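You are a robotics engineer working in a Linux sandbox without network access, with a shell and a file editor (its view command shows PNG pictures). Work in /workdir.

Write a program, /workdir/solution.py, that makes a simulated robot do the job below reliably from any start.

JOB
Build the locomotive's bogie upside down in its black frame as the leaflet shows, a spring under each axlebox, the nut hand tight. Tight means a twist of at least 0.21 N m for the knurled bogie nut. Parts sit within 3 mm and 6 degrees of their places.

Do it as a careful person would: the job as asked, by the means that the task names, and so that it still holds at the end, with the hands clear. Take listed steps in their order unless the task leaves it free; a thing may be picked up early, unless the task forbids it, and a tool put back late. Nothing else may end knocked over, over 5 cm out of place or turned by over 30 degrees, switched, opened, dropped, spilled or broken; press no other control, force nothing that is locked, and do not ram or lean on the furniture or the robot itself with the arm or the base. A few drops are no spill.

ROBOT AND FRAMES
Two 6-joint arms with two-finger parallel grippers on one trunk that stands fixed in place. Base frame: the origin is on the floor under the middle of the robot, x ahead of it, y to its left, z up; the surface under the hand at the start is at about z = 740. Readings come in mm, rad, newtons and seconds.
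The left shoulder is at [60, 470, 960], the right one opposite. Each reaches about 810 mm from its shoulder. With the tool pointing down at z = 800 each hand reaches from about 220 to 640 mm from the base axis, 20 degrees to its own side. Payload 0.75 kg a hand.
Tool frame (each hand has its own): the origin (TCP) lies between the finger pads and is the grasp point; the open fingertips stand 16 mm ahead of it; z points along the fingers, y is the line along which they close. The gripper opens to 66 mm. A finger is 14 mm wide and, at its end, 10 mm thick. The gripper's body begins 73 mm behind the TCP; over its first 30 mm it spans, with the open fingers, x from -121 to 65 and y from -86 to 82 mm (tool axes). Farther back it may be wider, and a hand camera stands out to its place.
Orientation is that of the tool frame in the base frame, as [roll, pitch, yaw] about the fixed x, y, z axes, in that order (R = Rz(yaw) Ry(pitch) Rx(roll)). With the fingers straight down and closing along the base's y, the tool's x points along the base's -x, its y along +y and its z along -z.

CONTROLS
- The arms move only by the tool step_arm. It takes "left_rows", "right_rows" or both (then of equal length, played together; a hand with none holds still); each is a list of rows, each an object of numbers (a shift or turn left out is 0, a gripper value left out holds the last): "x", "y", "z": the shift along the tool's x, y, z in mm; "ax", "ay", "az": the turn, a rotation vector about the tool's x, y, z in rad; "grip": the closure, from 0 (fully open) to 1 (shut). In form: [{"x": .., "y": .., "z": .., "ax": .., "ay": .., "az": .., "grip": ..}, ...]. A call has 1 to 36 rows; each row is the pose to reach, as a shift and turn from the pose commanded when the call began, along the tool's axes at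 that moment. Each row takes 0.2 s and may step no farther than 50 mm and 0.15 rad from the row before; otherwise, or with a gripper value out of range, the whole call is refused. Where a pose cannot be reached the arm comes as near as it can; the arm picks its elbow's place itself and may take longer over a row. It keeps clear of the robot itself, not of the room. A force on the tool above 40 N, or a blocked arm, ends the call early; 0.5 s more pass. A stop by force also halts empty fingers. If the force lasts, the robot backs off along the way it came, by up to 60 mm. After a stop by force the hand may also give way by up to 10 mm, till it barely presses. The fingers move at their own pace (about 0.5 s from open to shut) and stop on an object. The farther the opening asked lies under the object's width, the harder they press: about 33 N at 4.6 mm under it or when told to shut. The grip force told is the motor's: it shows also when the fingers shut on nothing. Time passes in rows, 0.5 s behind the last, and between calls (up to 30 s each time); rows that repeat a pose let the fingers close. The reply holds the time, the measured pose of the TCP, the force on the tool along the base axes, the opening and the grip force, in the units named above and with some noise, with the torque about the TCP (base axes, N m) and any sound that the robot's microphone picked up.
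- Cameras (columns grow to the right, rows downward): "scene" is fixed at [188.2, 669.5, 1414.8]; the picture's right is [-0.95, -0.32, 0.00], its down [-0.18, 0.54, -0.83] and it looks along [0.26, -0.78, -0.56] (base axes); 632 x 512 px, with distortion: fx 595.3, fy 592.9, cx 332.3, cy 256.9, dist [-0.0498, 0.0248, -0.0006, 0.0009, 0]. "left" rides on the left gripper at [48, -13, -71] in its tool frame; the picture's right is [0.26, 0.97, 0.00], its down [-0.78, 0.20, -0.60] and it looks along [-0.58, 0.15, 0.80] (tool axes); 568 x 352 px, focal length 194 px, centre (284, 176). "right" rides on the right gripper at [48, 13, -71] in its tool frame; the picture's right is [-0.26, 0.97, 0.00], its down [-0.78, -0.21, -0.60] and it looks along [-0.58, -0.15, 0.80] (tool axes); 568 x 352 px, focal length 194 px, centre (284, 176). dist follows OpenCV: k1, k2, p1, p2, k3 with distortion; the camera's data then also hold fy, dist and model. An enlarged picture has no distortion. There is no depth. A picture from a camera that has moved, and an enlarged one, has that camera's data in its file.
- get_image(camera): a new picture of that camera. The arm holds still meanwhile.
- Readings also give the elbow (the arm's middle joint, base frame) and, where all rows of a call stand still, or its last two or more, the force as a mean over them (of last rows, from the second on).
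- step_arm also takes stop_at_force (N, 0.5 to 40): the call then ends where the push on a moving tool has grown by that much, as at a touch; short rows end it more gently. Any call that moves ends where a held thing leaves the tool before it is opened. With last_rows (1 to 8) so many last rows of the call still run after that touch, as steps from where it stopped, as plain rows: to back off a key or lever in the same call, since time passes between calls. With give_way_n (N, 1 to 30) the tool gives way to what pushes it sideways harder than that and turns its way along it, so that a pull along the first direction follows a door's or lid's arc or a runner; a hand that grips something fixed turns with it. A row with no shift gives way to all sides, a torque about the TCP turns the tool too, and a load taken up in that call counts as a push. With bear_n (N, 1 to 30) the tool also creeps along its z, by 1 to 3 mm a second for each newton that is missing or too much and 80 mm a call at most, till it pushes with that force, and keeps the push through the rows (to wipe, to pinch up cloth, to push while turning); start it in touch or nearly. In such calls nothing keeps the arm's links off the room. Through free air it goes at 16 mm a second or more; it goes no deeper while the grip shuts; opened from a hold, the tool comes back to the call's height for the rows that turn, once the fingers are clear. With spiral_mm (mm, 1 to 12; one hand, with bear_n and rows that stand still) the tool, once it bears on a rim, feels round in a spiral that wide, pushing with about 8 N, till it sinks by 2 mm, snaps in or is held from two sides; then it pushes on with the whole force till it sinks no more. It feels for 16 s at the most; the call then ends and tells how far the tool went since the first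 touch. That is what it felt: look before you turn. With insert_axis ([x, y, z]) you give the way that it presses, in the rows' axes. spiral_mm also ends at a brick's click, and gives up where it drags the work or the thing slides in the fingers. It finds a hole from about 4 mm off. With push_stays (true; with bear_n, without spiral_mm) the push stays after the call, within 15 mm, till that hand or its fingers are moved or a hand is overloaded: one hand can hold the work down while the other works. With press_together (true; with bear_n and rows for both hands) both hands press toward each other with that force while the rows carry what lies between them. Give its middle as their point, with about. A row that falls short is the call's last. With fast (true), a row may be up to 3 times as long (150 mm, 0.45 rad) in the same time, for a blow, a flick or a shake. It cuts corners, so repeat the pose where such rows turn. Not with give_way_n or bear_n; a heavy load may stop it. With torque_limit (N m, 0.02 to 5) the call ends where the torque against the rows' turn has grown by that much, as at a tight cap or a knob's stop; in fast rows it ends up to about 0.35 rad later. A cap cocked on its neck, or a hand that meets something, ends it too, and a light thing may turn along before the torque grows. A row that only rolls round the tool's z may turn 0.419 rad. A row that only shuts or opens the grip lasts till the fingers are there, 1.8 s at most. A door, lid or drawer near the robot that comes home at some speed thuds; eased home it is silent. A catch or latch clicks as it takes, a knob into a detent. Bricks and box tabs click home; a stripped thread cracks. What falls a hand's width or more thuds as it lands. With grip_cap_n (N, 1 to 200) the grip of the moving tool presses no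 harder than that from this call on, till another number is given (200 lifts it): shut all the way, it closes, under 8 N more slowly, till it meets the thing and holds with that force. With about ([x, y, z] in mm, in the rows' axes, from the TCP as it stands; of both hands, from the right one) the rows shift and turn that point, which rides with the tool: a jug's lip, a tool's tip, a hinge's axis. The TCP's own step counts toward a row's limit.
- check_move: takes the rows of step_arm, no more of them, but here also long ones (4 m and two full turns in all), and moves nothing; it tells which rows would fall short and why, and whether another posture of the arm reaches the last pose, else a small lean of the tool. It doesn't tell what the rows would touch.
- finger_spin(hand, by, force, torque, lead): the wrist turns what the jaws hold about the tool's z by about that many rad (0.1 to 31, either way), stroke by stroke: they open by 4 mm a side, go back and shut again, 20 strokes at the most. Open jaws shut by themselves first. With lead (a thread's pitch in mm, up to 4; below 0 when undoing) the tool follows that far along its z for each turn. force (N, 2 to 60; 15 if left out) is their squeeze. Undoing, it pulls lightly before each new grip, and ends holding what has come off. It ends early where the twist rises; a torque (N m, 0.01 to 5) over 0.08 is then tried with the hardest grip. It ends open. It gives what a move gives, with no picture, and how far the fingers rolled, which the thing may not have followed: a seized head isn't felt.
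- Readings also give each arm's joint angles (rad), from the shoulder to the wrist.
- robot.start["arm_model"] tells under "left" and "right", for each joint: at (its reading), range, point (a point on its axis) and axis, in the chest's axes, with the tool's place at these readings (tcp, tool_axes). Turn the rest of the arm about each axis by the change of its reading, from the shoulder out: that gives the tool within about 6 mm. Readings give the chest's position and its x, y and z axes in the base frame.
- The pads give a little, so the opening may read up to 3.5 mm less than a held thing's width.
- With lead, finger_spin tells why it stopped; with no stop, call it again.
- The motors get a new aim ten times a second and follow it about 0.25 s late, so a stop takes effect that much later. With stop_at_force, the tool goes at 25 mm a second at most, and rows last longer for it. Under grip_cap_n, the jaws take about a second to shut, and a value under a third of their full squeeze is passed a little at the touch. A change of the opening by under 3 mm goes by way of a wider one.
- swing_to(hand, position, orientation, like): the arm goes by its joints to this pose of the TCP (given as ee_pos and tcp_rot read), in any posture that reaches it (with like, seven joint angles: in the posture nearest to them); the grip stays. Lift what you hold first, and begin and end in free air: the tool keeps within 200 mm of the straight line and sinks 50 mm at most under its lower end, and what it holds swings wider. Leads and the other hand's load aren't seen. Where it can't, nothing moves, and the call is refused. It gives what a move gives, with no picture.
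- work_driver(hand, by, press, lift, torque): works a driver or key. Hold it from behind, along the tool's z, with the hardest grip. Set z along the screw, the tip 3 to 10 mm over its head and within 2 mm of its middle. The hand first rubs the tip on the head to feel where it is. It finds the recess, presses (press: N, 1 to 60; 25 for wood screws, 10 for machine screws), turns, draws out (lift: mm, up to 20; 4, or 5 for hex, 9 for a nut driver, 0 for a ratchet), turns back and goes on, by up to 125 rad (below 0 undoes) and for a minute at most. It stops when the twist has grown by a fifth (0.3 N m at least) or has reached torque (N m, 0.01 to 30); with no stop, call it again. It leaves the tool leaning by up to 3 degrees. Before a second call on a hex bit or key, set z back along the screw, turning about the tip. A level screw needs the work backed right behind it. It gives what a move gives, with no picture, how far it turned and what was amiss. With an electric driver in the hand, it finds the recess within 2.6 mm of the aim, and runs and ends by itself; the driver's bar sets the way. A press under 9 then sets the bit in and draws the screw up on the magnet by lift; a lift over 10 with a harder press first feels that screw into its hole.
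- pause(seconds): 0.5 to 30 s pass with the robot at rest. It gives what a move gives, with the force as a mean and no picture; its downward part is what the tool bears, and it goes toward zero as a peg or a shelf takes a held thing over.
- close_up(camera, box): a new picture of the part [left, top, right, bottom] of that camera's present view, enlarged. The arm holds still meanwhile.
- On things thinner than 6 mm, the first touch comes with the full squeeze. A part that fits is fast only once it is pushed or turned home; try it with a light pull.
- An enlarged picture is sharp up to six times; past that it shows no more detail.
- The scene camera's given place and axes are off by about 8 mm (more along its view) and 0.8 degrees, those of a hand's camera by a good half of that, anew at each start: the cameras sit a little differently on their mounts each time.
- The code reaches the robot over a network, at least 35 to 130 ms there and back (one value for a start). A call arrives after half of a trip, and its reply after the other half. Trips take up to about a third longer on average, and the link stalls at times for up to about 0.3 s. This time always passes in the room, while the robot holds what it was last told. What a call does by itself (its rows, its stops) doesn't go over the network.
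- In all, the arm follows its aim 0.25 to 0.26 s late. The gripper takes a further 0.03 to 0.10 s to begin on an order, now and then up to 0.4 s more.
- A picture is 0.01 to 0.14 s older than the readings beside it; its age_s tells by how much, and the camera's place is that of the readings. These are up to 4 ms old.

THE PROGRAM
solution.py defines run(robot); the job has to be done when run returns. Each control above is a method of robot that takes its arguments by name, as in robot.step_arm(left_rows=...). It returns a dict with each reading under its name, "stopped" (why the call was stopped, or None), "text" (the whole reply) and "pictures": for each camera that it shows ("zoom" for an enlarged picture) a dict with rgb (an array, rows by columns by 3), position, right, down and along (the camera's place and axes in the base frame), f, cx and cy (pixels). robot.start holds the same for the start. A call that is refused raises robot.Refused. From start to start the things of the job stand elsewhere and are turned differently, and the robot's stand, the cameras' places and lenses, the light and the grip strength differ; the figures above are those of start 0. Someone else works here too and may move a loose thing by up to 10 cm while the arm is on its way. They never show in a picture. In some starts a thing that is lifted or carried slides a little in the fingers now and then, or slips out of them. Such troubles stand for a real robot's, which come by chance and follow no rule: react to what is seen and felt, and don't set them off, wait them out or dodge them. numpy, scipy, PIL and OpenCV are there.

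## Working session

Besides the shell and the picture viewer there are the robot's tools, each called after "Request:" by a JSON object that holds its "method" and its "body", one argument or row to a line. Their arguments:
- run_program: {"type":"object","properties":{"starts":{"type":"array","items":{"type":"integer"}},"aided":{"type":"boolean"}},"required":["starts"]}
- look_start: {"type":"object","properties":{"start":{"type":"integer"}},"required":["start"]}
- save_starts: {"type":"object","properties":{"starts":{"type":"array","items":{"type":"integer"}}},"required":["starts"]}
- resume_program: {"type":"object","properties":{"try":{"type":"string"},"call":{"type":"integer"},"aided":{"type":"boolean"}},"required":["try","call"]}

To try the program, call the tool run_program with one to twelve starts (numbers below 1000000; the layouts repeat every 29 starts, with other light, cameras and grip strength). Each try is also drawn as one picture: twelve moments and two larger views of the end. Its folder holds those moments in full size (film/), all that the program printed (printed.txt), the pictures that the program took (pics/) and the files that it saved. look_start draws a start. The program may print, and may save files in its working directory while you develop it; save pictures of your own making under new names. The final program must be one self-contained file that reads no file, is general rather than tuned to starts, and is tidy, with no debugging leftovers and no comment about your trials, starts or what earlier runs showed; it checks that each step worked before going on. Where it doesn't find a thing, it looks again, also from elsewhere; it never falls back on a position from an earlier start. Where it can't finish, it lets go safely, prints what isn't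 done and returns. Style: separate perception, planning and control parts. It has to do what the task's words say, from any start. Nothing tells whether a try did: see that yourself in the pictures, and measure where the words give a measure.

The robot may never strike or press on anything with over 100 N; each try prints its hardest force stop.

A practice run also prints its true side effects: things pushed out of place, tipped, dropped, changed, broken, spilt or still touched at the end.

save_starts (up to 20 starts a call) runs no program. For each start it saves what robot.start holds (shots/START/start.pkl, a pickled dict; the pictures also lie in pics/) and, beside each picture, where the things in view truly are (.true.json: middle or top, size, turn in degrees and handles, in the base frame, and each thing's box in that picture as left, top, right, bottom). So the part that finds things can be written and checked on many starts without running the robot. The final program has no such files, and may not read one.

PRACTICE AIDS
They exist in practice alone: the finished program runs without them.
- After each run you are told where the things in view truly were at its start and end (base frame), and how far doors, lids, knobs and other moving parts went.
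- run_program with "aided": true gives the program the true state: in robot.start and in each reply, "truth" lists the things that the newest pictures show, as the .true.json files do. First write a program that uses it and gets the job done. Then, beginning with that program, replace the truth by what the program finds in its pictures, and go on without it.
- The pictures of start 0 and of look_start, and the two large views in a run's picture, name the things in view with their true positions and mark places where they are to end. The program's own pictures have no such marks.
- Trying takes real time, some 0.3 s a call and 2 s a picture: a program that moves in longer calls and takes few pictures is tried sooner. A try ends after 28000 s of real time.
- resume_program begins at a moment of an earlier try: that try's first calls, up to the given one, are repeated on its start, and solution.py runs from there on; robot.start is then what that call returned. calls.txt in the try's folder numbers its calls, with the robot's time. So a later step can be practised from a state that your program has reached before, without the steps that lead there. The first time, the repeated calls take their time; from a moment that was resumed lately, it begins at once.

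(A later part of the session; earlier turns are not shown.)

```bash
cd /workdir; cat src/a_geom.py src/b_shapes.py
```

```text
import copy
import functools
import math
import time

import cv2
import numpy as np
from scipy.optimize import least_squares
from scipy.spatial import ConvexHull
from scipy.spatial.transform import Rotation

# ======================================================================================
# Geometry helpers (mm, rad; a pose is a 4 x 4 matrix)
# ======================================================================================

EX, EY, EZ = np.eye(3)
rad = math.radians


def vec(*values):
    return np.array(values, float)


def norm(v):
    return float(np.linalg.norm(v))


def unit(v):
    v = np.asarray(v, float)
    return v / np.maximum(np.linalg.norm(v, axis=-1, keepdims=True), 1e-12)


def turn(rotvec):
    return cv2.Rodrigues(np.asarray(rotvec, float))[0]


def turn_of(matrix):
    return Rotation.from_matrix(matrix[:3, :3]).as_rotvec()


def rot_x(a):
    c, s = math.cos(a), math.sin(a)
    return np.array([[1, 0, 0], [0, c, -s], [0, s, c]])


def rot_y(a):
    c, s = math.cos(a), math.sin(a)
    return np.array([[c, 0, s], [0, 1, 0], [-s, 0, c]])


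def rot_z(a):
    c, s = math.cos(a), math.sin(a)
    return np.array([[c, -s, 0], [s, c, 0], [0, 0, 1]])


def pose(position=(0, 0, 0), rotation=None):
    matrix = np.eye(4)
    matrix[:3, 3] = position
    if rotation is not None:
        matrix[:3, :3] = rotation
    return matrix


def inverse(p):
    return pose(-p[:3, :3].T @ p[:3, 3], p[:3, :3].T)


def apply(p, points):
    return np.asarray(points, float) @ p[:3, :3].T + p[:3, 3]


def shifted(p, shift):
    return pose(p[:3, 3] + shift, p[:3, :3])


def nudged(p, step):
    """The pose shifted by step[:3] and turned about its own origin by step[3:] (outer axes)."""
    return pose(p[:3, 3] + step[:3], turn(step[3:]) @ p[:3, :3])


def difference(a, b):
    """The step that takes pose b to pose a."""
    return np.r_[a[:3, 3] - b[:3, 3], turn_of(a[:3, :3] @ b[:3, :3].T)]


def blend(a, b, share):
    return nudged(a, share * difference(b, a))


def angle_between(a, b):
    return math.acos(max(-1.0, min(1.0, float(unit(a) @ unit(b)))))


def swing(a, b):
    """The shortest rotation that takes direction a to direction b."""
    axis = np.cross(a, b)
    if norm(axis) < 1e-9:
        axis = np.cross(a, EX if abs(unit(a)[0]) < 0.9 else EY)
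    return turn(unit(axis) * angle_between(a, b))


def wrap(angle):
    return (angle + math.pi) % (2 * math.pi) - math.pi


def circle(radius, count):
    a = np.arange(count) * 2 * math.pi / count
    return np.c_[np.cos(a), np.sin(a), np.zeros(count)] * radius


def corners(low, high):
    return np.array([[x, y, z] for x in (low[0], high[0]) for y in (low[1], high[1])
                     for z in (low[2], high[2])], float)


class Shape:
    """A rigid thing made of convex solids, with the edges that a camera sees on it."""

    SKIN = 0.25

    def __init__(self, spacing):
        self.spacing = spacing
        self.hulls, self.planes, self.barrels = [], [], []
        self.points, self.tangents = np.zeros((0, 3)), np.zeros((0, 3))

    def line(self, a, b):
        a, b = np.asarray(a, float), np.asarray(b, float)
        count = max(1, round(norm(b - a) / self.spacing))
        self.curve(a + np.outer((np.arange(count) + 0.5) / count, b - a), np.tile(b - a, (count, 1)))

    def curve(self, points, tangents):
        self.points = np.vstack([self.points, points])
        self.tangents = np.vstack([self.tangents, unit(tangents)])

    def ring(self, radius, place):
        points = circle(radius, max(12, round(2 * math.pi * radius / self.spacing)))
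        self.curve(apply(place, points), np.cross(EZ, points) @ place[:3, :3].T)

    def solid(self, points, edges=True):
        hull = ConvexHull(points)
        self.hulls.append(hull.points[hull.vertices])
        self.planes.append(np.unique(hull.equations.round(6), axis=0))
        for face, neighbours in enumerate(hull.neighbors if edges else ()):
            for corner, other in enumerate(neighbours):
                if other > face and hull.equations[face, :3] @ hull.equations[other, :3] < 0.95:
                    self.line(*hull.points[np.delete(hull.simplices[face], corner)])

    def box(self, low, high, edges=True):
        self.solid(corners(low, high), edges)

    def lathe(self, profile, place=np.eye(4), rings=None):
        """A convex body of revolution about the z of place; profile lists (radius, z)."""
        self.solid(apply(place, np.vstack([circle(r, 16) + z * EZ for r, z in profile])), edges=False)
        for index in range(len(profile)) if rings is None else rings:
            self.ring(profile[index][0], place @ pose(profile[index][1] * EZ))
        for (r0, z0), (r1, z1) in zip(profile, profile[1:]):
            count = round(abs(z1 - z0) / self.spacing)
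            if count and abs(r1 - r0) < 0.2 * abs(z1 - z0):
                share = (np.arange(count) + 0.5) / count
                self.barrels.append((place, r0 + share * (r1 - r0), z0 + share * (z1 - z0)))

    def finish(self):
        """Pack the solids and drop the edges that lie inside the body or flat in its surface."""
        self.plane_counts = np.array([len(p) for p in self.planes])
        self.packed = np.stack([np.resize(p, (self.plane_counts.max(), 4)) for p in self.planes], 1).astype(np.float32)
        self.middles = np.array([hull.mean(0) for hull in self.hulls])
        self.radii = np.array([np.linalg.norm(hull - hull.mean(0), axis=1).max() for hull in self.hulls])
        self.vertices = np.vstack(self.hulls)
        self.low, self.high = self.vertices.min(0), self.vertices.max(0)
        self.box_corners, self.radius = corners(self.low, self.high), np.linalg.norm(self.vertices, axis=1).max()
        side = unit(np.cross(self.tangents, vec(0.31, 0.53, 0.79)))
        other = np.cross(self.tangents, side)
        filled = sum((self.distance(self.points + 0.2 * (c * side + s * other)) < 0).astype(int)
                     for c, s, _ in circle(1.0, 24))
        straight = np.abs(self.tangents).max(1) > 0.9999
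        keep = (filled < 23) & ~(straight & (abs(filled - 12) <= 1))
        self.points, self.tangents = self.points[keep], self.tangents[keep]
        return self

    def heights(self, points, chosen=slice(None)):
        """Each point's height over each plane of each chosen solid, as [plane, solid, point]."""
        planes = self.packed[:self.plane_counts[chosen].max(), chosen]
        flat = planes.reshape(-1, 4)
        return (flat[:, :3] @ np.asarray(points, np.float32).T + flat[:, 3:]).reshape(*planes.shape[:2], -1)

    def distance(self, points):
        """A lower bound of each point's distance from the body (below zero inside)."""
        return self.heights(points).max(0).min(0)

    def hides(self, points, eye, grown=-SKIN):
        """Which of the points the body hides from the eye."""
        rays, offsets = unit(points - eye), self.middles - eye
        apart = np.arccos(np.clip((rays @ unit(offsets).T).max(0, initial=-1), -1, 1))
        chosen = apart < np.arcsin(np.minimum((self.radii + 1) / np.linalg.norm(offsets, axis=1), 1)) + 0.01
        if not chosen.any():
            return np.zeros(len(points), bool)
        start = self.heights(points, chosen) - grown
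        slope = self.heights([eye], chosen) - grown - start
        with np.errstate(divide="ignore", invalid="ignore"):
            share = -start / slope
        enter = np.where(slope < 0, share, 0).max(0)
        leave = np.where(slope >= 0, share, 1).min(0)
        return (np.minimum(leave, 1) > np.maximum(enter, 0)).any(0)

    def outline(self, eye):
        """Points and tangents of the edges and contours seen from the eye (own axes)."""
        points, tangents = [self.points], [self.tangents]
        for place, radii, heights in self.barrels:
            local = place[:3, :3].T @ (eye - place[:3, 3])
            reach, bearing = math.hypot(local[0], local[1]), math.atan2(local[1], local[0])
            if reach > 1.05 * radii.max():
                for a in (bearing + np.arccos(radii / reach), bearing - np.arccos(radii / reach)):
                    points.append(apply(place, np.c_[radii * np.cos(a), radii * np.sin(a), heights]))
                    tangents.append(np.tile(place[:3, 2], (len(radii), 1)))
        points, tangents = np.vstack(points), np.vstack(tangents)
        seen = ~self.hides(points, eye)
        return points[seen], tangents[seen]


# ======================================================================================
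# The things of the job and the hand, as shapes
# ======================================================================================

TABLE = 740.0
BOARD_HALF, MAT_HALF, BOARD_HEIGHT = vec(135.0, 180.0), vec(130.0, 175.0), 10.0
KEEP_PLATE_REST, WASHER_REST = vec(38, -95, 24), vec(-100, -90, 20)
PLATE_TOP, SLOT_FLOOR, STUD_TOP = 52.0, 14.0, 78.0
SLOTS = [(x, y) for x in (60.0, -60.0) for y in (30.0, -30.0)]
TIP, PAD_X = 16.0, 3.8


def board_shape():
    """The parts board; only the rim of its green mat counts as an edge."""
    shape = Shape(3.0)
    shape.box((*-BOARD_HALF, 0), (*BOARD_HALF, BOARD_HEIGHT), edges=False)
    shape.finish()
    mat = [(x * MAT_HALF[0], y * MAT_HALF[1], BOARD_HEIGHT) for x, y in ((1, 1), (-1, 1), (-1, -1), (1, -1))]
    for a, b in zip(mat, mat[1:] + mat[:1]):
        shape.line(a, b)
    return shape


def rim_shape():
    """The board's wooden border."""
    shape = Shape(50.0)
    for side in (vec(1, 1, 1), vec(-1, -1, 1)):
        shape.box(side * (MAT_HALF[0], -BOARD_HALF[1], 0), side * (*BOARD_HALF, BOARD_HEIGHT))
        shape.box(side * (-BOARD_HALF[0], MAT_HALF[1], 0), side * (*BOARD_HALF, BOARD_HEIGHT))
    return shape.finish()


def fixtures_shape():
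    """The wooden stands, rails and pegs on the board."""
    shape = Shape(3.0)
    for side in (1, -1):
        shape.box((18, -103 + 30 * side, 10), (78, -87 + 30 * side, 20))
        for y in (20, 125):
            shape.box((53 + 30 * side, y - 12, 10), (63 + 30 * side, y + 12, 46))
            for prong in (1, -1):
                shape.box((53 + 30 * side, y + 5.7 * prong, 46), (63 + 30 * side, y + 12 * prong, 53))
    for y in (-35, 25, 85, 145):
        shape.lathe([(3.6, 10), (3.6, 16)], pose((-100, y, 0)))
    shape.lathe([(7, 10), (7, 18)], pose((*WASHER_REST[:2], 0)))
    shape.lathe([(3.5, 18), (3.5, 24)], pose((*WASHER_REST[:2], 0)))
    return shape.finish()


def frame_shape():
    shape, top, floor = Shape(1.5), PLATE_TOP - 0.3, SLOT_FLOOR - 0.3
    for side in (1, -1):
        inner, outer = 24.05 * side, 35.85 * side
        shape.box((-91.6, inner, 0.4), (91.6, outer, floor))
        shape.box((-48.4, inner, floor), (48.4, outer, top))
        shape.box((84.2 * side, -24.05, 0.4), (91.6 * side, 24.05, 16.7))
        shape.lathe([(2.6, top), (2.6, 57), (1.5, 59)], pose((0, 30 * side, 0)), rings=[2])
        for end in (1, -1):
            shape.box((71.6 * end, inner, floor), (91.6 * end, outer, top))
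            shape.lathe([(3.7, floor), (3.7, 19), (2.3, 21)], pose((60 * end, 30 * side, 0)), rings=[2])
    shape.box((-21.9, -24.05, 0.4), (21.9, 24.05, 21.4))
    shape.lathe([(4, 21.4), (4, STUD_TOP - 1.5), (2.6, STUD_TOP)], rings=[2])
    return shape.finish()


def spring_shape():
    shape = Shape(0.5)
    shape.lathe([(5.5, -7), (5.85, -6), (5.85, 6), (5.5, 7)], rings=[0, 3])
    for z in (-7, 7):
        shape.ring(4.5, pose(z * EZ))
    return shape.finish()


def axlebox_shape():
    shape, wide, inner, groove = Shape(0.7), 9.3, 6.6, 5.35
    arc = [(groove * math.cos(a), 4.9 - groove * math.sin(a)) for a in np.linspace(0, math.pi / 2, 6)]
    for side in (1, -1):
        for (x0, z0), (x1, z1) in zip(arc, arc[1:]):
            shape.solid([(side * x, y, z) for y in (-wide, wide)
                         for x, z in ((x0, z0), (x1, z1), (x0, -10.99), (x1, -10.99))], edges=False)
            for y in (-wide, wide):
                shape.line((side * x0, y, z0), (side * x1, y, z1))
        shape.solid([(side * x, y, z) for y in (-inner, inner) for x, z in
                     ((groove, -11), (8.7, -11), (10.9, -7), (10.9, 10.5), (groove + 1.3, 10.5), (groove, 8))])
        for face in (1, -1):
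            shape.solid([(side * x, face * y, z) for x in (groove, 15)
                         for y, z in ((wide, -11), (inner + 1.5, -11), (inner, -7), (inner, 11), (wide, 11))])
        shape.line((-groove, side * wide, -11), (groove, side * wide, -11))
    return shape.finish()


def wheel_set_shape():
    """The axle lies along z."""
    shape = Shape(2.0)
    shape.lathe([(6.5, -15.6), (6.5, 15.6)])
    for side in (pose(), pose(rotation=rot_x(math.pi))):
        shape.lathe([(5, 16.6), (5, 42)], side, rings=[])
        shape.lathe([(39, 42), (39, 44.1)], side)
        shape.lathe([(36.7, 44.1), (36, 53)], side, rings=[1])
        for z in (42, 53):
            shape.ring(30.6, side @ pose(z * EZ))
    return shape.finish()


def keep_plate_shape():
    shape = Shape(1.5)
    shape.box((-22, -36, -4), (22, 36, 4))
    shape.ring(4.35, pose(4 * EZ))
    for side in (1, -1):
        shape.ring(2.8, pose((0, 30 * side, 4)))
        for end in (1, -1):
            shape.box((22 * end, 24 * side, -4), (88 * end, 36 * side, -0.6))
    return shape.finish()


def washer_shape():
    shape = Shape(0.7)
    shape.lathe([(11.3, -2), (11.3, 2)])
    for z in (-2, 2):
        shape.ring(4.8, pose(z * EZ))
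    return shape.finish()


def nut_shape():
    shape = Shape(0.8)
    shape.lathe([(13.5, -3), (13.9, -2.5), (13.9, 8.5), (13.5, 9)], rings=[0, 3])
    shape.lathe([(8.7, -9), (8.7, -3)], rings=[0])
    for z in (-9, 9):
        shape.ring(4.9, pose(z * EZ))
    return shape.finish()


@functools.lru_cache(maxsize=None)
def fingers(gap):
    """Both fingers in the tool's axes; the edges are those that stand out against the ground."""
    shape = Shape(0.5)
    blade = ([(x, y, TIP) for x in (-1.18, 8.83) for y in (0, 1.8)]
             + [(x, y, -40) for x in (-21.33, 19.8) for y in (5.67, 27.1)])
    root = [(x, y, z) for y in (6.5, 32) for x, z in
            ((-21.3, -40), (19, -38), (27, -47), (28.5, -54), (22, -62), (20, -86), (-27, -86), (-27, -56))]
    edges = [((-0.5, 0, TIP), (8.2, 0, TIP)), ((-1.5, 0.1, 15), (-9.8, 2.43, -8)), ((9, 2.25, 15), (12.75, 10.84, -4))]
    for side in (vec(1, 1, 1), vec(1, -1, 1)):
        for points in (blade, root):
            shape.solid((points + gap / 2 * EY) * side, edges=False)
        for edge in edges:
            shape.line(*(edge + gap / 2 * EY) * side)
    return shape.finish()


BOARD, RIM, FIXTURES = board_shape(), rim_shape(), fixtures_shape()


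class Kind:
    """A sort of part.

    rests lists the ways it can lie, the wanted one first: the part's axis that then points up, and
    the span of turns on the table that look different. twins are the turns that leave it the same.
    """

    def __init__(self, name, shape, material, count, rests, twins):
        self.name, self.shape, self.material, self.count, self.rests = name, shape, material, count, rests
        self.twins = np.array([pose(rotation=twin) for twin in twins])

    def lying(self, up, yaw):
        return rot_z(yaw) @ swing(up, EZ)

    def rest_of(self, place):
        """The index of the rest that the pose is nearest to, the part's axis for it, and the tilt from it."""
        ups = np.array([self.twins[:, :3, :3] @ up for up, _ in self.rests])
        level = ups @ place[2, :3]
        index, twin = np.unravel_index(level.argmax(), level.shape)
        return index, ups[index, twin], math.acos(min(1.0, level[index, twin]))


HALF, WHOLE = math.pi, 2 * math.pi
TWOFOLD = [np.eye(3), rot_z(HALF)]
ROUND = [rot_z(rad(a)) for a in range(0, 360, 15)]
ROUND_BOTH_WAYS = ROUND + [twin @ rot_x(HALF) for twin in ROUND]

FRAME = Kind("frame", frame_shape(), "red", 1, [(EZ, HALF)], TWOFOLD)
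SPRING = Kind("spring", spring_shape(), "steel", 4, [(EZ, 0), (EX, HALF)], ROUND_BOTH_WAYS)
AXLEBOX = Kind("axlebox", axlebox_shape(), "bronze", 4, [(EZ, HALF), (EY, WHOLE), (EX, WHOLE), (-EZ, HALF)], TWOFOLD)
WHEEL_SET = Kind("wheel set", wheel_set_shape(), "green", 2, [(EX, HALF), (EZ, 0)], ROUND_BOTH_WAYS)
KEEP_PLATE = Kind("keep plate", keep_plate_shape(), "steel", 1, [(EZ, HALF), (-EZ, HALF)], TWOFOLD)
WASHER = Kind("washer", washer_shape(), "steel", 1, [(EZ, 0)], ROUND_BOTH_WAYS)
NUT = Kind("nut", nut_shape(), "brass", 1, [(EZ, 0), (EX, WHOLE), (-EZ, 0)], ROUND)
LARGE, SMALL = (FRAME, WHEEL_SET, KEEP_PLATE), (SPRING, AXLEBOX, WASHER, NUT)
```

```bash
cd /workdir; cat src/c_vision.py
```

```text
# ======================================================================================
# Perception: pictures, and fitting a shape's edges to them
# ======================================================================================

class View:
    """One picture, with the pose of its camera (x right, y down, z ahead)."""

    def __init__(self, picture, camera):
        self.f, self.centre = picture["f"], vec(picture["cx"], picture["cy"]) - 0.5
        self.camera, self.screens = camera, []
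        self.show(picture["rgb"])

    def show(self, rgb):
        self.rgb, self.size, self.maps = rgb, vec(rgb.shape[1], rgb.shape[0]), None
        self.tone = cv2.GaussianBlur(np.log(rgb.astype(np.float32) + 25), (0, 0), 0.9)

    def showing(self, image, blur):
        """The same view with the edges of another, single-channel image."""
        view = copy.copy(self)
        view.tone, view.maps = cv2.GaussianBlur(np.dstack([image] * 3).astype(np.float32), (0, 0), blur), None
        return view

    def cut(self, point, half, grain):
        """The part of the view within half (mm) of the point, at no less than grain (mm) a pixel."""
        scale = self.scale_at(point)
        low = np.clip(self.project(point) - half * scale, 0, self.size - 24).astype(int)
        high = np.clip(self.project(point) + half * scale, low + 24, self.size).astype(int)
        factor = min(1.0, 1 / (grain * scale))
        view = copy.copy(self)
        view.show(cv2.resize(self.rgb[low[1]:high[1], low[0]:high[0]], None, fx=factor, fy=factor, interpolation=cv2.INTER_AREA))
        view.f, view.centre = self.f * factor, (self.centre - low + 0.5) * factor - 0.5
        return view

    def screened(self, bodies):
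        """The same view, knowing that these bodies (shape, pose) hide what lies behind them."""
        view = copy.copy(self)
        view.screens = self.screens + [(shape, place, -0.3) for shape, place in bodies]
        return view

    def scale_at(self, point):
        return self.f / max(self.local(point)[2], 20.0)

    def chroma(self):
        """Each pixel's log ratios of red to green and of green to blue."""
        return -np.diff(np.log(cv2.GaussianBlur(self.rgb.astype(np.float32), (0, 0), 1.1) + 4), axis=2)

    @property
    def eye(self):
        return self.camera[:3, 3]

    def local(self, points):
        return (np.asarray(points, float) - self.eye) @ self.camera[:3, :3]

    def project(self, points):
        local = self.local(points)
        return self.centre + self.f * local[..., :2] / np.maximum(local[..., 2:], 1.0)

    def rays(self, pixels):
        flat = (np.asarray(pixels, float) - self.centre) / self.f
        return unit(np.concatenate([flat, np.ones(flat.shape[:-1] + (1,))], -1)) @ self.camera[:3, :3].T

    def on_level(self, pixels, height):
        rays = self.rays(pixels)
        return self.eye + rays * ((height - self.eye[2]) / np.minimum(rays[..., 2:], -1e-3))

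    def sees(self, points, border=3):
        """Which points lie in the picture and behind none of its screens (shape, pose, margin)."""
        pixels = self.project(points)
        seen = (self.local(points)[:, 2] > 5) & ((pixels > border) & (pixels < self.size - 1 - border)).all(1)
        for shape, place, margin in self.screens:
            if seen.any():
                back = inverse(place)
                seen[seen] = ~shape.hides(apply(back, points[seen]), apply(back, self.eye), margin)
        return seen

    def sample(self, image, pixels):
        grid = np.asarray(pixels, np.float32)
        return cv2.remap(image, grid[..., 0], grid[..., 1], cv2.INTER_LINEAR, borderMode=cv2.BORDER_REPLICATE)

    def edges_of(self, shape, place):
        """The shape's visible edge points: in space, in the picture, and their normals there."""
        points, tangents = shape.outline(apply(inverse(place), self.eye))
        points, tangents = apply(place, points), tangents @ place[:3, :3].T
        seen = self.sees(points)
        points, tangents = points[seen], tangents[seen]
        pixels = self.project(points)
        along = self.project(points + 0.1 * tangents) - pixels
        scale = 0.1 * self.f / self.local(points)[:, 2]
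        keep = np.linalg.norm(along, axis=1) > 0.3 * scale
        along = unit(along[keep])
        return points[keep], pixels[keep], np.c_[-along[:, 1], along[:, 0]]

    def contrast(self, pixels, normals, reach):
        """How strongly the picture changes across each edge point, at each offset within reach."""
        offsets = np.arange(-reach - 2, reach + 3)
        line = pixels[:, None] + offsets[None, :, None] * normals[:, None]
        along = 1.5 * np.c_[normals[:, 1], -normals[:, 0]][:, None]
        ahead, behind = self.sample(self.tone, line + along), self.sample(self.tone, line - along)
        profile = (ahead + behind + self.sample(self.tone, line)) / 3
        across = np.linalg.norm(profile[:, 2:] - profile[:, :-2], axis=2) / 2
        lengthwise = np.linalg.norm(ahead - behind, axis=2)[:, 1:-1] / 3
        return np.maximum(across - lengthwise, 0)

    def nearest_edges(self, pixels, normals, reach):
        """For each point, the offset of the likeliest edge along its normal and its weight."""
        strength = self.contrast(pixels, normals, reach)
        before, here, after = strength[:, :-2], strength[:, 1:-1], strength[:, 2:]
        offsets = np.arange(-reach, reach + 1)
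        weight = here ** 2 / (here ** 2 + EDGE_CONTRAST ** 2)
        merit = np.sqrt(here) * weight * (here >= before) * (here > after) * np.exp(-1.5 * (offsets / reach) ** 2)
        rows, best = np.arange(len(pixels)), merit.argmax(1)
        b, h, a = before[rows, best], here[rows, best], after[rows, best]
        fine = np.clip(0.5 * (a - b) / np.maximum(2 * h - a - b, 1e-6), -0.5, 0.5)
        return offsets[best] + fine, weight[rows, best] * (merit[rows, best] > 0)

    def pixel_rates(self, points, normals):
        """How each point's pixel moves along its normal as the point moves in space."""
        local = self.local(points)
        rates = np.c_[normals, -(normals * local[:, :2]).sum(1) / local[:, 2]] * (self.f / local[:, 2:])
        return rates @ self.camera[:3, :3].T


EDGE_CONTRAST = 0.03


def spread(shift, angle):
    """The information matrix of a pose known to these deviations (each a number or three)."""
    return np.diag(1 / np.r_[np.ones(3) * shift, np.ones(3) * angle] ** 2)


class Fit:
    """A fitted pose, the share of the shape's edges that the pictures bear out, and their number."""

    def __init__(self, place, score, count, information=None):
        self.pose, self.score, self.count, self.information = place, score, count, information
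        self.flat = False


def fit_edges(shape, place, views, prior, reaches=(8, 5, 3, 3, 2), expected=None):
    """Move the shape till its edges lie on those of the views; prior ties it to the expected pose."""
    expected = place if expected is None else expected
    score, count, information = 0.0, 0, np.zeros((6, 6))
    for reach in reaches:
        rates, offsets, weights = [np.zeros((0, 6))], [np.zeros(0)], [np.zeros(0)]
        for view in views:
            points, pixels, normals = view.edges_of(shape, place)
            if len(points):
                offset, weight = view.nearest_edges(pixels, normals, reach)
                rate = view.pixel_rates(points, normals)
                rates.append(np.c_[rate, np.cross(points - place[:3, 3], rate)])
                offsets.append(offset)
                weights.append(weight)
        rates, offsets, weights = np.vstack(rates), np.concatenate(offsets), np.concatenate(weights)
        if len(offsets) < 8:
            return Fit(place, 0.0, 0, information)
        pull, step = prior @ difference(expected, place), np.zeros(6)
        for width in (0.6 * reach, 0.45 * reach, 0.35 * reach):
            robust = weights / (1 + ((offsets - rates @ step) / width) ** 2) ** 2
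            weighted = rates * (robust / (1.5 * max(width, 1.0)) ** 2)[:, None]
            information = weighted.T @ rates
            step = np.linalg.solve(information + prior, weighted.T @ offsets + pull)
        place = nudged(place, step)
        score = float(np.mean(weights * np.exp(-0.5 * ((offsets - rates @ step) / 1.2) ** 2)))
        count = len(offsets)
    return Fit(place, score, count, information)


def slide_search(shape, place, view, reach, most=300):
    """The shape slid across the view, by up to reach pixels, to where most edges bear it out."""
    points, pixels, normals = view.edges_of(shape, place)
    if len(points) < 8:
        return Fit(place, 0.0, 0)
    pick = np.linspace(0, len(points) - 1, min(most, len(points))).astype(int)
    maps = edge_maps(view)
    bins = np.round(np.arctan2(normals[pick, 1], normals[pick, 0]) / math.pi * len(maps)).astype(int) % len(maps)
    reach = min(int(reach), EDGE_MAP_RIM)
    total = np.zeros((2 * reach + 1, 2 * reach + 1), np.float32)
    for (u, v), index in zip(np.round(pixels[pick]).astype(int) + EDGE_MAP_RIM, bins):
        total += maps[index][v - reach:v + reach + 1, u - reach:u + reach + 1]
    v, u = np.unravel_index(total.argmax(), total.shape)
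    middle = points.mean(0)
    ray = view.rays(view.project(middle) + vec(u - reach, v - reach))
    shift = view.eye + ray * norm(middle - view.eye) - middle
    return Fit(shifted(place, shift), float(total[v, u]) / len(pick), len(points))


EDGE_MAP_RIM = 160


def edge_maps(view, count=12):
    """For each edge direction, how near each pixel is to a clear edge of that direction."""
    if view.maps is None:
        gx, gy = cv2.Sobel(view.tone, -1, 1, 0) / 8, cv2.Sobel(view.tone, -1, 0, 1) / 8
        xx, xy, yy = (cv2.GaussianBlur((a * b).sum(2), (0, 0), 0.8) for a, b in ((gx, gx), (gx, gy), (gy, gy)))
        power = np.sqrt((xx - yy) ** 2 + 4 * xy ** 2)
        weight = power / (power + (1.5 * EDGE_CONTRAST) ** 2)
        direction = 0.5 * np.arctan2(2 * xy, xx - yy)
        view.maps = []
        for index in range(count):
            agree = weight * np.exp(-(np.sin(direction - index * math.pi / count) / 0.3) ** 2)
            agree = cv2.GaussianBlur(cv2.dilate(agree.astype(np.float32), np.ones((3, 3))), (0, 0), 1.0)
            view.maps.append(np.pad(agree, EDGE_MAP_RIM))
    return view.maps
```

```bash
cd /workdir; cat src/d_calib.py src/d_scene.py
```

```text
# ======================================================================================
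# Perception: where the hands and their cameras truly are
# ======================================================================================

def flat_pose(x, y, yaw):
    return pose((x, y, TABLE), rot_z(yaw))


def yaw_of(place):
    return math.atan2(place[1, 0], place[0, 0])


def greenness(view):
    return view.tone[..., 1] - view.tone[..., 0]


def spot_board(view):
    """A first guess of the board's pose: where a mat-sized patch of green lies on the table."""
    cell, rim = 5.0, 20.0
    x, y = np.meshgrid(np.arange(50, 1000, cell), np.arange(-600, 600, cell), indexing="ij")
    ground = np.dstack([x, y, np.full(x.shape, TABLE + BOARD_HEIGHT)])
    green = (greenness(view) > 0.06) & (np.abs(view.tone[..., 2] - view.tone[..., 1]) < 0.17)
    votes = view.sample(np.where(green, 1, -0.7).astype(np.float32), view.project(ground))
    votes *= view.sees(ground.reshape(-1, 3)).reshape(x.shape)
    u, v = np.meshgrid(*[np.arange(-250, 251, cell)] * 2, indexing="ij")
    guesses = []
    for yaw in np.radians(np.arange(-90, 90, 6)):
        outside = (np.abs(np.dstack([u, v]) @ rot_z(yaw)[:2, :2]) - MAT_HALF).max(2)
        pattern = np.where(outside < 0, 1, np.where(outside < rim, -1.5, 0)).astype(np.float32)
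        match = cv2.filter2D(votes, -1, pattern, borderType=cv2.BORDER_CONSTANT) / (outside < 0).sum()
        best = np.unravel_index(match.argmax(), match.shape)
        guesses.append(Fit(flat_pose(x[best], y[best], yaw), float(match[best]), 0))
    return max(guesses, key=lambda guess: guess.score)


def fit_board(view, guess, rough):
    view = view.showing(greenness(view), 0.3)
    if not rough:
        return fit_edges(BOARD, guess, [view], spread(20, 0.1), (4, 3, 2, 2))
    starts = [slide_search(BOARD, nudged(guess, np.r_[0, 0, 0, tilt]), view, 25).pose
              for tilt in (0 * EX, 0.07 * EX, -0.07 * EX, 0.07 * EY, -0.07 * EY)]
    return max((fit_edges(BOARD, start, [view], spread(30, 0.1), (16, 12, 9, 6, 4, 3, 2, 2)) for start in starts),
               key=lambda fit: fit.score)


def fit_fingers(views):
    shape, tool = fingers(round(views[0].gap)), views[0].tool
    bare = [copy.copy(view) for view in views]
    for view in bare:
        view.screens = []
    fits = [fit_edges(shape, slide_search(shape, tool, view, 70).pose, bare, spread(10, 0.01), (24, 16, 10, 6, 4, 3, 2))
            for view in bare]
    return max(fits, key=lambda fit: fit.score)


class Calibration:
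    """Finds the joints' offsets and the cameras' mounts from sightings of things that lie flat."""

    def __init__(self, arms):
        self.arms = arms
        self.sightings, self.things = [], {}
        self.values = np.zeros((len(arms), 12))

    def add(self, arm, view, fit, name=None):
        """Note a fit of the named thing; without a name it is one of the arm's own fingers."""
        lever = np.eye(6)
        lever[:3, 3:] = np.cross(fit.pose[:3, 3] - view.eye, np.eye(3))
        wobble = lever @ np.linalg.inv(spread(0.3, 0.001) if name else spread(0.05, 0.001)) @ lever.T
        doubt = np.linalg.inv(fit.information + spread(100, 1)) + wobble
        weight = np.linalg.cholesky(np.linalg.inv(doubt)).T
        self.sightings.append((self.arms.index(arm), view.joints, view.camera, fit.pose, weight, name))
        if name and name not in self.things:
            self.things[name] = vec(*fit.pose[:2, 3], yaw_of(fit.pose))

    def misfits(self, values, things):
        mounts = [nudged(arm.nominal_mount, v[6:]) for arm, v in zip(self.arms, values)]
        rows = []
        for index, joints, camera, seen, weight, name in self.sightings:
            thing = np.eye(4)
            if name:
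                thing = inverse(self.arms[index].chain.tool(joints + values[index, :6])) @ flat_pose(*things[name])
            rows.append(weight @ difference(camera @ inverse(mounts[index]) @ thing, seen))
        return np.array(rows)

    def solve(self):
        count, usual = self.values.size, np.r_[[rad(2.5)] * 6, [3.5] * 3, [rad(0.5)] * 3]

        def unpack(x):
            return x[:count].reshape(-1, 12), dict(zip(self.things, x[count:].reshape(-1, 3)))

        def residuals(x):
            rows = self.misfits(*unpack(x))
            rows /= (1 + (rows ** 2).sum(1, keepdims=True) / 30) ** 0.25
            return np.r_[rows.ravel(), (unpack(x)[0] / usual).ravel()]

        start = np.concatenate([self.values.ravel(), *self.things.values()])
        self.values, self.things = unpack(least_squares(residuals, start, x_scale="jac", max_nfev=12).x)
        for arm, v in zip(self.arms, self.values):
            arm.offsets, arm.mount = v[:6].copy(), nudged(arm.nominal_mount, v[6:])
        return np.linalg.norm(self.misfits(self.values, self.things), axis=1)

# ======================================================================================
# Perception: the table, and the parts on it
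# ======================================================================================

GRID_LOW, CELL = vec(120.0, -760.0), 2.0
GRID = np.dstack(np.meshgrid(np.arange(GRID_LOW[0], 940, CELL), np.arange(GRID_LOW[1], 640, CELL), indexing="ij"))


def at(grid, points):
    """The values of a map of the table under the points."""
    cells = ((np.asarray(points)[..., :2] - GRID_LOW) / CELL + 0.5).astype(np.int32)
    return grid[np.clip(cells[..., 0], 0, grid.shape[0] - 1), np.clip(cells[..., 1], 0, grid.shape[1] - 1)]


def disc(radius):
    return cv2.getStructuringElement(cv2.MORPH_ELLIPSE, (2 * round(radius) + 1,) * 2)


def patches(mask, least):
    """The connected patches of the mask that have at least so many cells: their mask and middles."""
    _, labels, stats, middles = cv2.connectedComponentsWithStats(mask.astype(np.uint8))
    large = [index for index in np.argsort(-stats[:, cv2.CC_STAT_AREA])
             if index and stats[index, cv2.CC_STAT_AREA] >= least]
    return np.isin(labels, large), middles[large]


def closed(mask, radius):
    return cv2.morphologyEx(mask.astype(np.uint8), cv2.MORPH_CLOSE, disc(radius)) > 0


def silhouettes(view, bodies, margin=0):
    """The pixels that the bodies (shape, pose) cover, widened by margin pixels."""
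    mask = np.zeros(view.rgb.shape[:2], np.uint8)
    for shape, place in bodies:
        for hull in shape.hulls:
            points = apply(place, hull)
            points = points[view.local(points)[:, 2] > 1]
            if len(points) > 2:
                cv2.fillConvexPoly(mask, cv2.convexHull(view.project(points).round().astype(np.int32)), 1)
    return cv2.dilate(mask, disc(margin)) > 0


def own_fingers(view):
    return [(fingers(round(view.gap)), view.tool)]


HOLDERS = {WASHER: (WASHER_REST, 4.0), KEEP_PLATE: (KEEP_PLATE_REST, 30.0)}


class Ground:
    """The table top as many wide views show it: the board, bare wood, and what stands about."""

    LEAFLET_SLOPE, LEAFLET_TOP, OTHER_PARTS_TOP, CLOTH_TOP = 2.1, 280.0, 122.0, 78.0

    def __init__(self, board, views):
        self.board = board
        outside = self.beyond_board(GRID)
        red, green, blue = np.moveaxis(self.mosaic(views), -1, 0)
        wood = patches((red - blue > 0.4) & (red - green > 0.15) & (green > -0.15), 3000 / CELL ** 2)[0]
        table = cv2.morphologyEx(wood.astype(np.uint8), cv2.MORPH_CLOSE, np.ones((1, round(400 / CELL) + 1)))
        paper = patches((blue > 0.35) & (red - blue < 0.45) & (outside > 12), 12000 / CELL ** 2)[0]
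        depth = np.cumsum(np.maximum.accumulate(closed(paper, 14 / CELL), 0), 0) * CELL
        self.clutter = np.minimum(self.LEAFLET_SLOPE * depth + 10, self.LEAFLET_TOP) * (depth > 0)
        greenish = (red - green < 0.09) & (green > -0.3) & (outside > 30) & (depth == 0)
        cloth = closed(patches(greenish & (green - blue > 0.15), 4000 / CELL ** 2)[0], 20 / CELL)
        mat = patches(greenish & (np.abs(green - blue) < 0.1) & ~cloth, 400 / CELL ** 2)[0]
        other_board = np.zeros(mat.shape, np.uint8)
        for outline in cv2.findContours(closed(mat, 25 / CELL).astype(np.uint8), cv2.RETR_EXTERNAL, cv2.CHAIN_APPROX_NONE)[0]:
            if cv2.contourArea(outline) > 8000 / CELL ** 2:
                cv2.fillConvexPoly(other_board, cv2.boxPoints(cv2.minAreaRect(outline)).astype(np.int32), 1)
        self.clutter = np.max([self.clutter, self.CLOTH_TOP * cloth, BOARD_HEIGHT * cv2.dilate(other_board, disc(3)),
                               self.OTHER_PARTS_TOP * cv2.erode(other_board, disc(18 / CELL))], 0)
        self.open = (np.maximum.accumulate(table, 0) > 0) & (self.clutter == 0)
        self.room = cv2.distanceTransform(self.open.astype(np.uint8), cv2.DIST_L2, 3) * CELL
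        bare = GRID[wood & (outside > 10) & (outside < 50)][::20]
        bare = np.c_[bare, np.full(len(bare), TABLE)]
        self.wood = {side: np.median(np.vstack([view.sample(view.chroma(), view.project(bare)[None])[0][view.sees(bare)]
                                                for view in views if view.side == side]), 0)
                     for side in {view.side for view in views}}

    def mosaic(self, views):
        """The median colour of each spot of the table, as a log ratio to the colour of the mat."""
        points = np.dstack([GRID[::2, ::2], np.full(GRID[::2, ::2].shape[:2], TABLE + 4)])
        on_mat, layers = self.beyond_board(points) < -15, []
        for view in views:
            pixels = view.project(points)
            clear = np.pad(~silhouettes(view, own_fingers(view), 8)[2:-2, 2:-2], 2).astype(np.float32)
            seen, tone = view.sample(clear, pixels) > 0.9, view.sample(view.tone, pixels)
            if (seen & on_mat).sum() > 800:
                layers.append(np.where(seen[..., None], tone - np.median(tone[seen & on_mat], 0), np.inf))
        layers = np.sort(layers, 0)
        middle = np.take_along_axis(layers, np.isfinite(layers).sum(0, keepdims=True) // 2, 0)[0]
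        return cv2.resize(np.nan_to_num(middle, posinf=-2), GRID.shape[1::-1], interpolation=cv2.INTER_NEAREST)

    def pixels_of(self, material, view):
        """Which pixels show the material, by their colour against that of the table."""
        red, yellow = np.moveaxis(view.chroma() - self.wood[view.side], -1, 0)
        if material == "bronze":
            return (red > np.where(silhouettes(view, [(BOARD, self.board)]), -0.13, 0.035)) & (np.abs(yellow - red) < 0.16)
        return {"steel": (yellow < -0.14) & (red > -0.28) & (red < 0.1) & (view.rgb[..., 1] > 55),
                "brass": (yellow - red > 0.12) & (red > -0.2) & (yellow > 0) | (view.rgb[..., 1] > 243),
                "red": red - yellow > 0.55,
                "green": (yellow - red > 0.7) & (red < -0.4)}[material]

    def beyond_board(self, points):
        """How far outside the board's outline the points lie (below zero: on it)."""
        return (np.abs((points[..., :2] - self.board[:2, 3]) @ self.board[:2, :2]) - BOARD_HALF).max(-1)

    def level(self, points):
        return TABLE + BOARD_HEIGHT * (self.beyond_board(points) < 0)

    def downhill(self, point):
        """The outward direction of the board's nearest edge."""
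        local = apply(inverse(self.board), point)[:2]
        axis = np.argmax(np.abs(local) - BOARD_HALF)
        return self.board[:3, axis] * np.sign(local[axis])

    def float_of(self, shape, place):
        """How high the shape hangs over the table and the board."""
        points = apply(place, shape.vertices)
        return float((points[:, 2] - self.level(points)).min())

    def lay(self, kind, place, eye):
        """The pose moved along the line of sight till the part lies on its holder, the board or the table."""
        ray, points = unit(place[:3, 3] - eye), apply(place, kind.shape.vertices)

        def at_height(height):
            return shifted(place, ray * (TABLE + height - points[:, 2].min()) / min(ray[2], -0.2))

        if kind in HOLDERS:
            middle, reach = HOLDERS[kind]
            held = at_height(middle[2] + kind.shape.low[2])
            if norm((held[:3, 3] - apply(self.board, middle))[:2]) < reach:
                return held
        table, board = at_height(0), at_height(BOARD_HEIGHT)
        doubts = [abs(self.float_of(kind.shape, p)) + 0.01 * norm(p[:3, 3] - place[:3, 3]) for p in (table, board)]
        leaning = kind.rest_of(place)[2] > rad(14)
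        return table if doubts[0] < doubts[1] + 2 * (self.beyond_board(board[:3, 3]) > 2) + 4 * leaning else board

    def is_even(self, kind, place):
        """Whether nothing under the part could tilt it."""
        middle, radius = place[:3, 3], kind.shape.radius
        return abs(self.beyond_board(middle)) > radius + 2 and FIXTURES.distance([apply(inverse(self.board), middle)])[0] > radius


class Part:
    """One thing on the table, with its latest fit."""

    def __init__(self, kind, fit):
        self.kind, self.pose, self.score = kind, fit.pose, fit.score
        self.fitted = False

    @property
    def body(self):
        return self.kind.shape, self.pose

    @property
    def middle(self):
        return self.pose[:3, 3]

    @property
    def box(self):
        return apply(self.pose, 1.15 * self.kind.shape.box_corners)


LYING_FLAT, LEANING = spread((15, 15, 0.1), (0.003, 0.003, 0.3)), spread((15, 15, 0.3), 0.25)
ANY_POSE = spread((15, 15, 6), 0.25)


def levelled(kind, place):
    up = place[:3, :3] @ kind.rest_of(place)[1]
    return pose(place[:3, 3], swing(up, EZ) @ place[:3, :3])


def fit_lying(kind, place, view, ground):
    """Fit the part as lying flat, or as leaning where the ground and the picture speak for that."""
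    shape = kind.shape
    if kind is WHEEL_SET:
        return fit_edges(shape, place, [view], ANY_POSE, (5, 4, 3, 3, 2, 2))
    flat = Fit(levelled(kind, place), 0.0, 0)
    for reaches in ((5, 4), (3, 2, 2)):
        flat = fit_edges(shape, ground.lay(kind, flat.pose, view.eye), [view], LYING_FLAT, reaches)
    flat.flat = True
    if kind is FRAME or ground.is_even(kind, flat.pose):
        return flat
    leaning = Fit(place, 0.0, 0)
    for reaches in ((5, 4), (3, 3), (2, 2)):
        leaning = fit_edges(shape, ground.lay(kind, leaning.pose, view.eye), [view], LEANING, reaches)
    return leaning if leaning.score > flat.score + 0.05 and kind.rest_of(leaning.pose)[2] > rad(4) else flat


def best_slides(shape, guesses, view, reach, count):
    """The guesses that the view bears out best, when each may be off by reach (mm)."""
    pixels = reach * view.scale_at(guesses[0][:3, 3])
    slid = [slide_search(shape, guess, view, pixels, 120) for guess in guesses]
    usual = np.percentile([fit.count for fit in slid], 80) + 1
    return sorted(slid, key=lambda fit: -fit.score * min(1.0, fit.count / usual) ** 0.5)[:count]


def find_large(kind, view, ground, explained):
    """Fits of a frame, wheel set or keep plate at the unexplained patches of its colour."""
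    least, height, anchors, score, count = {FRAME: (90, 18, (0 * EX, 88 * EX, -88 * EX), 0.62, 900),
                                            WHEEL_SET: (45, 45, (47 * EZ, -47 * EZ), 0.5, 550),
                                            KEEP_PLATE: (600, 22, (0 * EX,), 0.68, 700)}[kind]
    axes = [kind.lying(kind.rests[0][0], yaw) for yaw in np.arange(0, HALF, rad(9))]
    for pixel in patches(closed(ground.pixels_of(kind.material, view) & ~explained, 1), least)[1][:8]:
        spot = view.on_level(pixel, TABLE + height)
        if at(ground.open, spot) and norm(spot - view.eye) < 520 and ground.beyond_board(spot) < 420:
            slid = best_slides(kind.shape, [pose(spot - a @ anchor, a) for a in axes for anchor in anchors], view, 25, 2)
            fit = max((fit_lying(kind, guess.pose, view, ground) for guess in slid), key=lambda fit: fit.score)
            if fit.score > score and fit.count > count:
                yield fit


def spots_of(kind, view, ground, explained):
    """Places on the table where the view shows an island of the kind's material, of about its size."""
    scale = view.scale_at(view.on_level(view.size / 2, TABLE))
    mask, size = ground.pixels_of(kind.material, view), 0.42 * kind.shape.radius * scale
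    expanse = patches(mask, 12 * (kind.shape.radius * scale) ** 2)[0] if kind.material == "steel" else np.zeros_like(mask)
    mask = (mask & ~explained).astype(np.float32)
    density = cv2.GaussianBlur(mask * ~expanse, (0, 0), size) - 1.3 * cv2.blur(mask, (round(11 * size),) * 2)
    spots = []
    while density.max() > 0.2:
        v, u = np.unravel_index(density.argmax(), density.shape)
        cv2.circle(density, (int(u), int(v)), round(3 * size), 0, -1)
        spot = view.on_level(vec(u, v), TABLE + 14)
        if at(ground.open, spot) and ground.beyond_board(spot) < 380:
            spots.append(spot)
    return spots


def overlap(kind, place, view, mask, explained):
    """How well the part's outline and the pixels of its material agree, from 0 to 1."""
    inside = silhouettes(view, [(kind.shape, place)])
    scale = view.scale_at(place[:3, 3])
    around = cv2.dilate(inside.astype(np.uint8), disc(4 * scale)) > cv2.dilate(inside.astype(np.uint8), disc(0.6 * scale))
    shown = inside & (mask | ~explained)
    return float((mask & inside).sum() / (shown.sum() + (around & mask & ~explained).sum() + 0.2 * (inside & ~shown).sum() + 1))


def recognise(kind, view, spot, ground, bodies):
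    """The likeliest pose of a small part near the spot; its score weighs edges and colour."""
    size = kind.shape.radius
    view = view.screened([body for body in bodies if body[0] is not RIM])
    coarse, fine = view.cut(spot, 2 * size + 8, size / 36), view.cut(spot, 2 * size + 8, size / 64)
    explained = silhouettes(fine, bodies + own_fingers(view), 1)
    mask = closed(ground.pixels_of(kind.material, fine), 0.8 * fine.scale_at(spot))
    hinge = np.cross(EZ, ground.downhill(spot))
    rounds = [(kind.rests[:1], (0,)), (kind.rests[1:], (0,))]
    if abs(ground.beyond_board(spot)) < size + 10:
        rounds.insert(1, (kind.rests[:1], (0.3, 0.55, 0.8)))
    best = Fit(pose(spot), 0.0, 0)
    for rests, tilts in rounds:
        guesses = [ground.lay(kind, pose(spot, turn(tilt * hinge) @ kind.lying(up, yaw)), view.eye)
                   for tilt in tilts for up, span in rests for yaw in np.arange(0, span + 0.01, rad(12.5))]
        for slid in best_slides(kind.shape, guesses, coarse, 0.6 * size + 3, 3) if guesses else ():
            start = fit_edges(kind.shape, ground.lay(kind, slid.pose, view.eye), [coarse], LEANING, (4, 3)).pose
            fit = fit_lying(kind, start, fine, ground)
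            fit.score *= min(1.0, fit.count / (0.6 * len(kind.shape.outline(apply(inverse(fit.pose), view.eye))[0])))
            fit.parts = fit.score, overlap(kind, fit.pose, fine, mask, explained)  # DEV
            fit.score = math.sqrt(fit.score * overlap(kind, fit.pose, fine, mask, explained))
            best = max(best, fit, key=lambda fit: fit.score + 0.02 * fit.flat)
        if best.flat and best.score > 0.85:
            break
    return best
```

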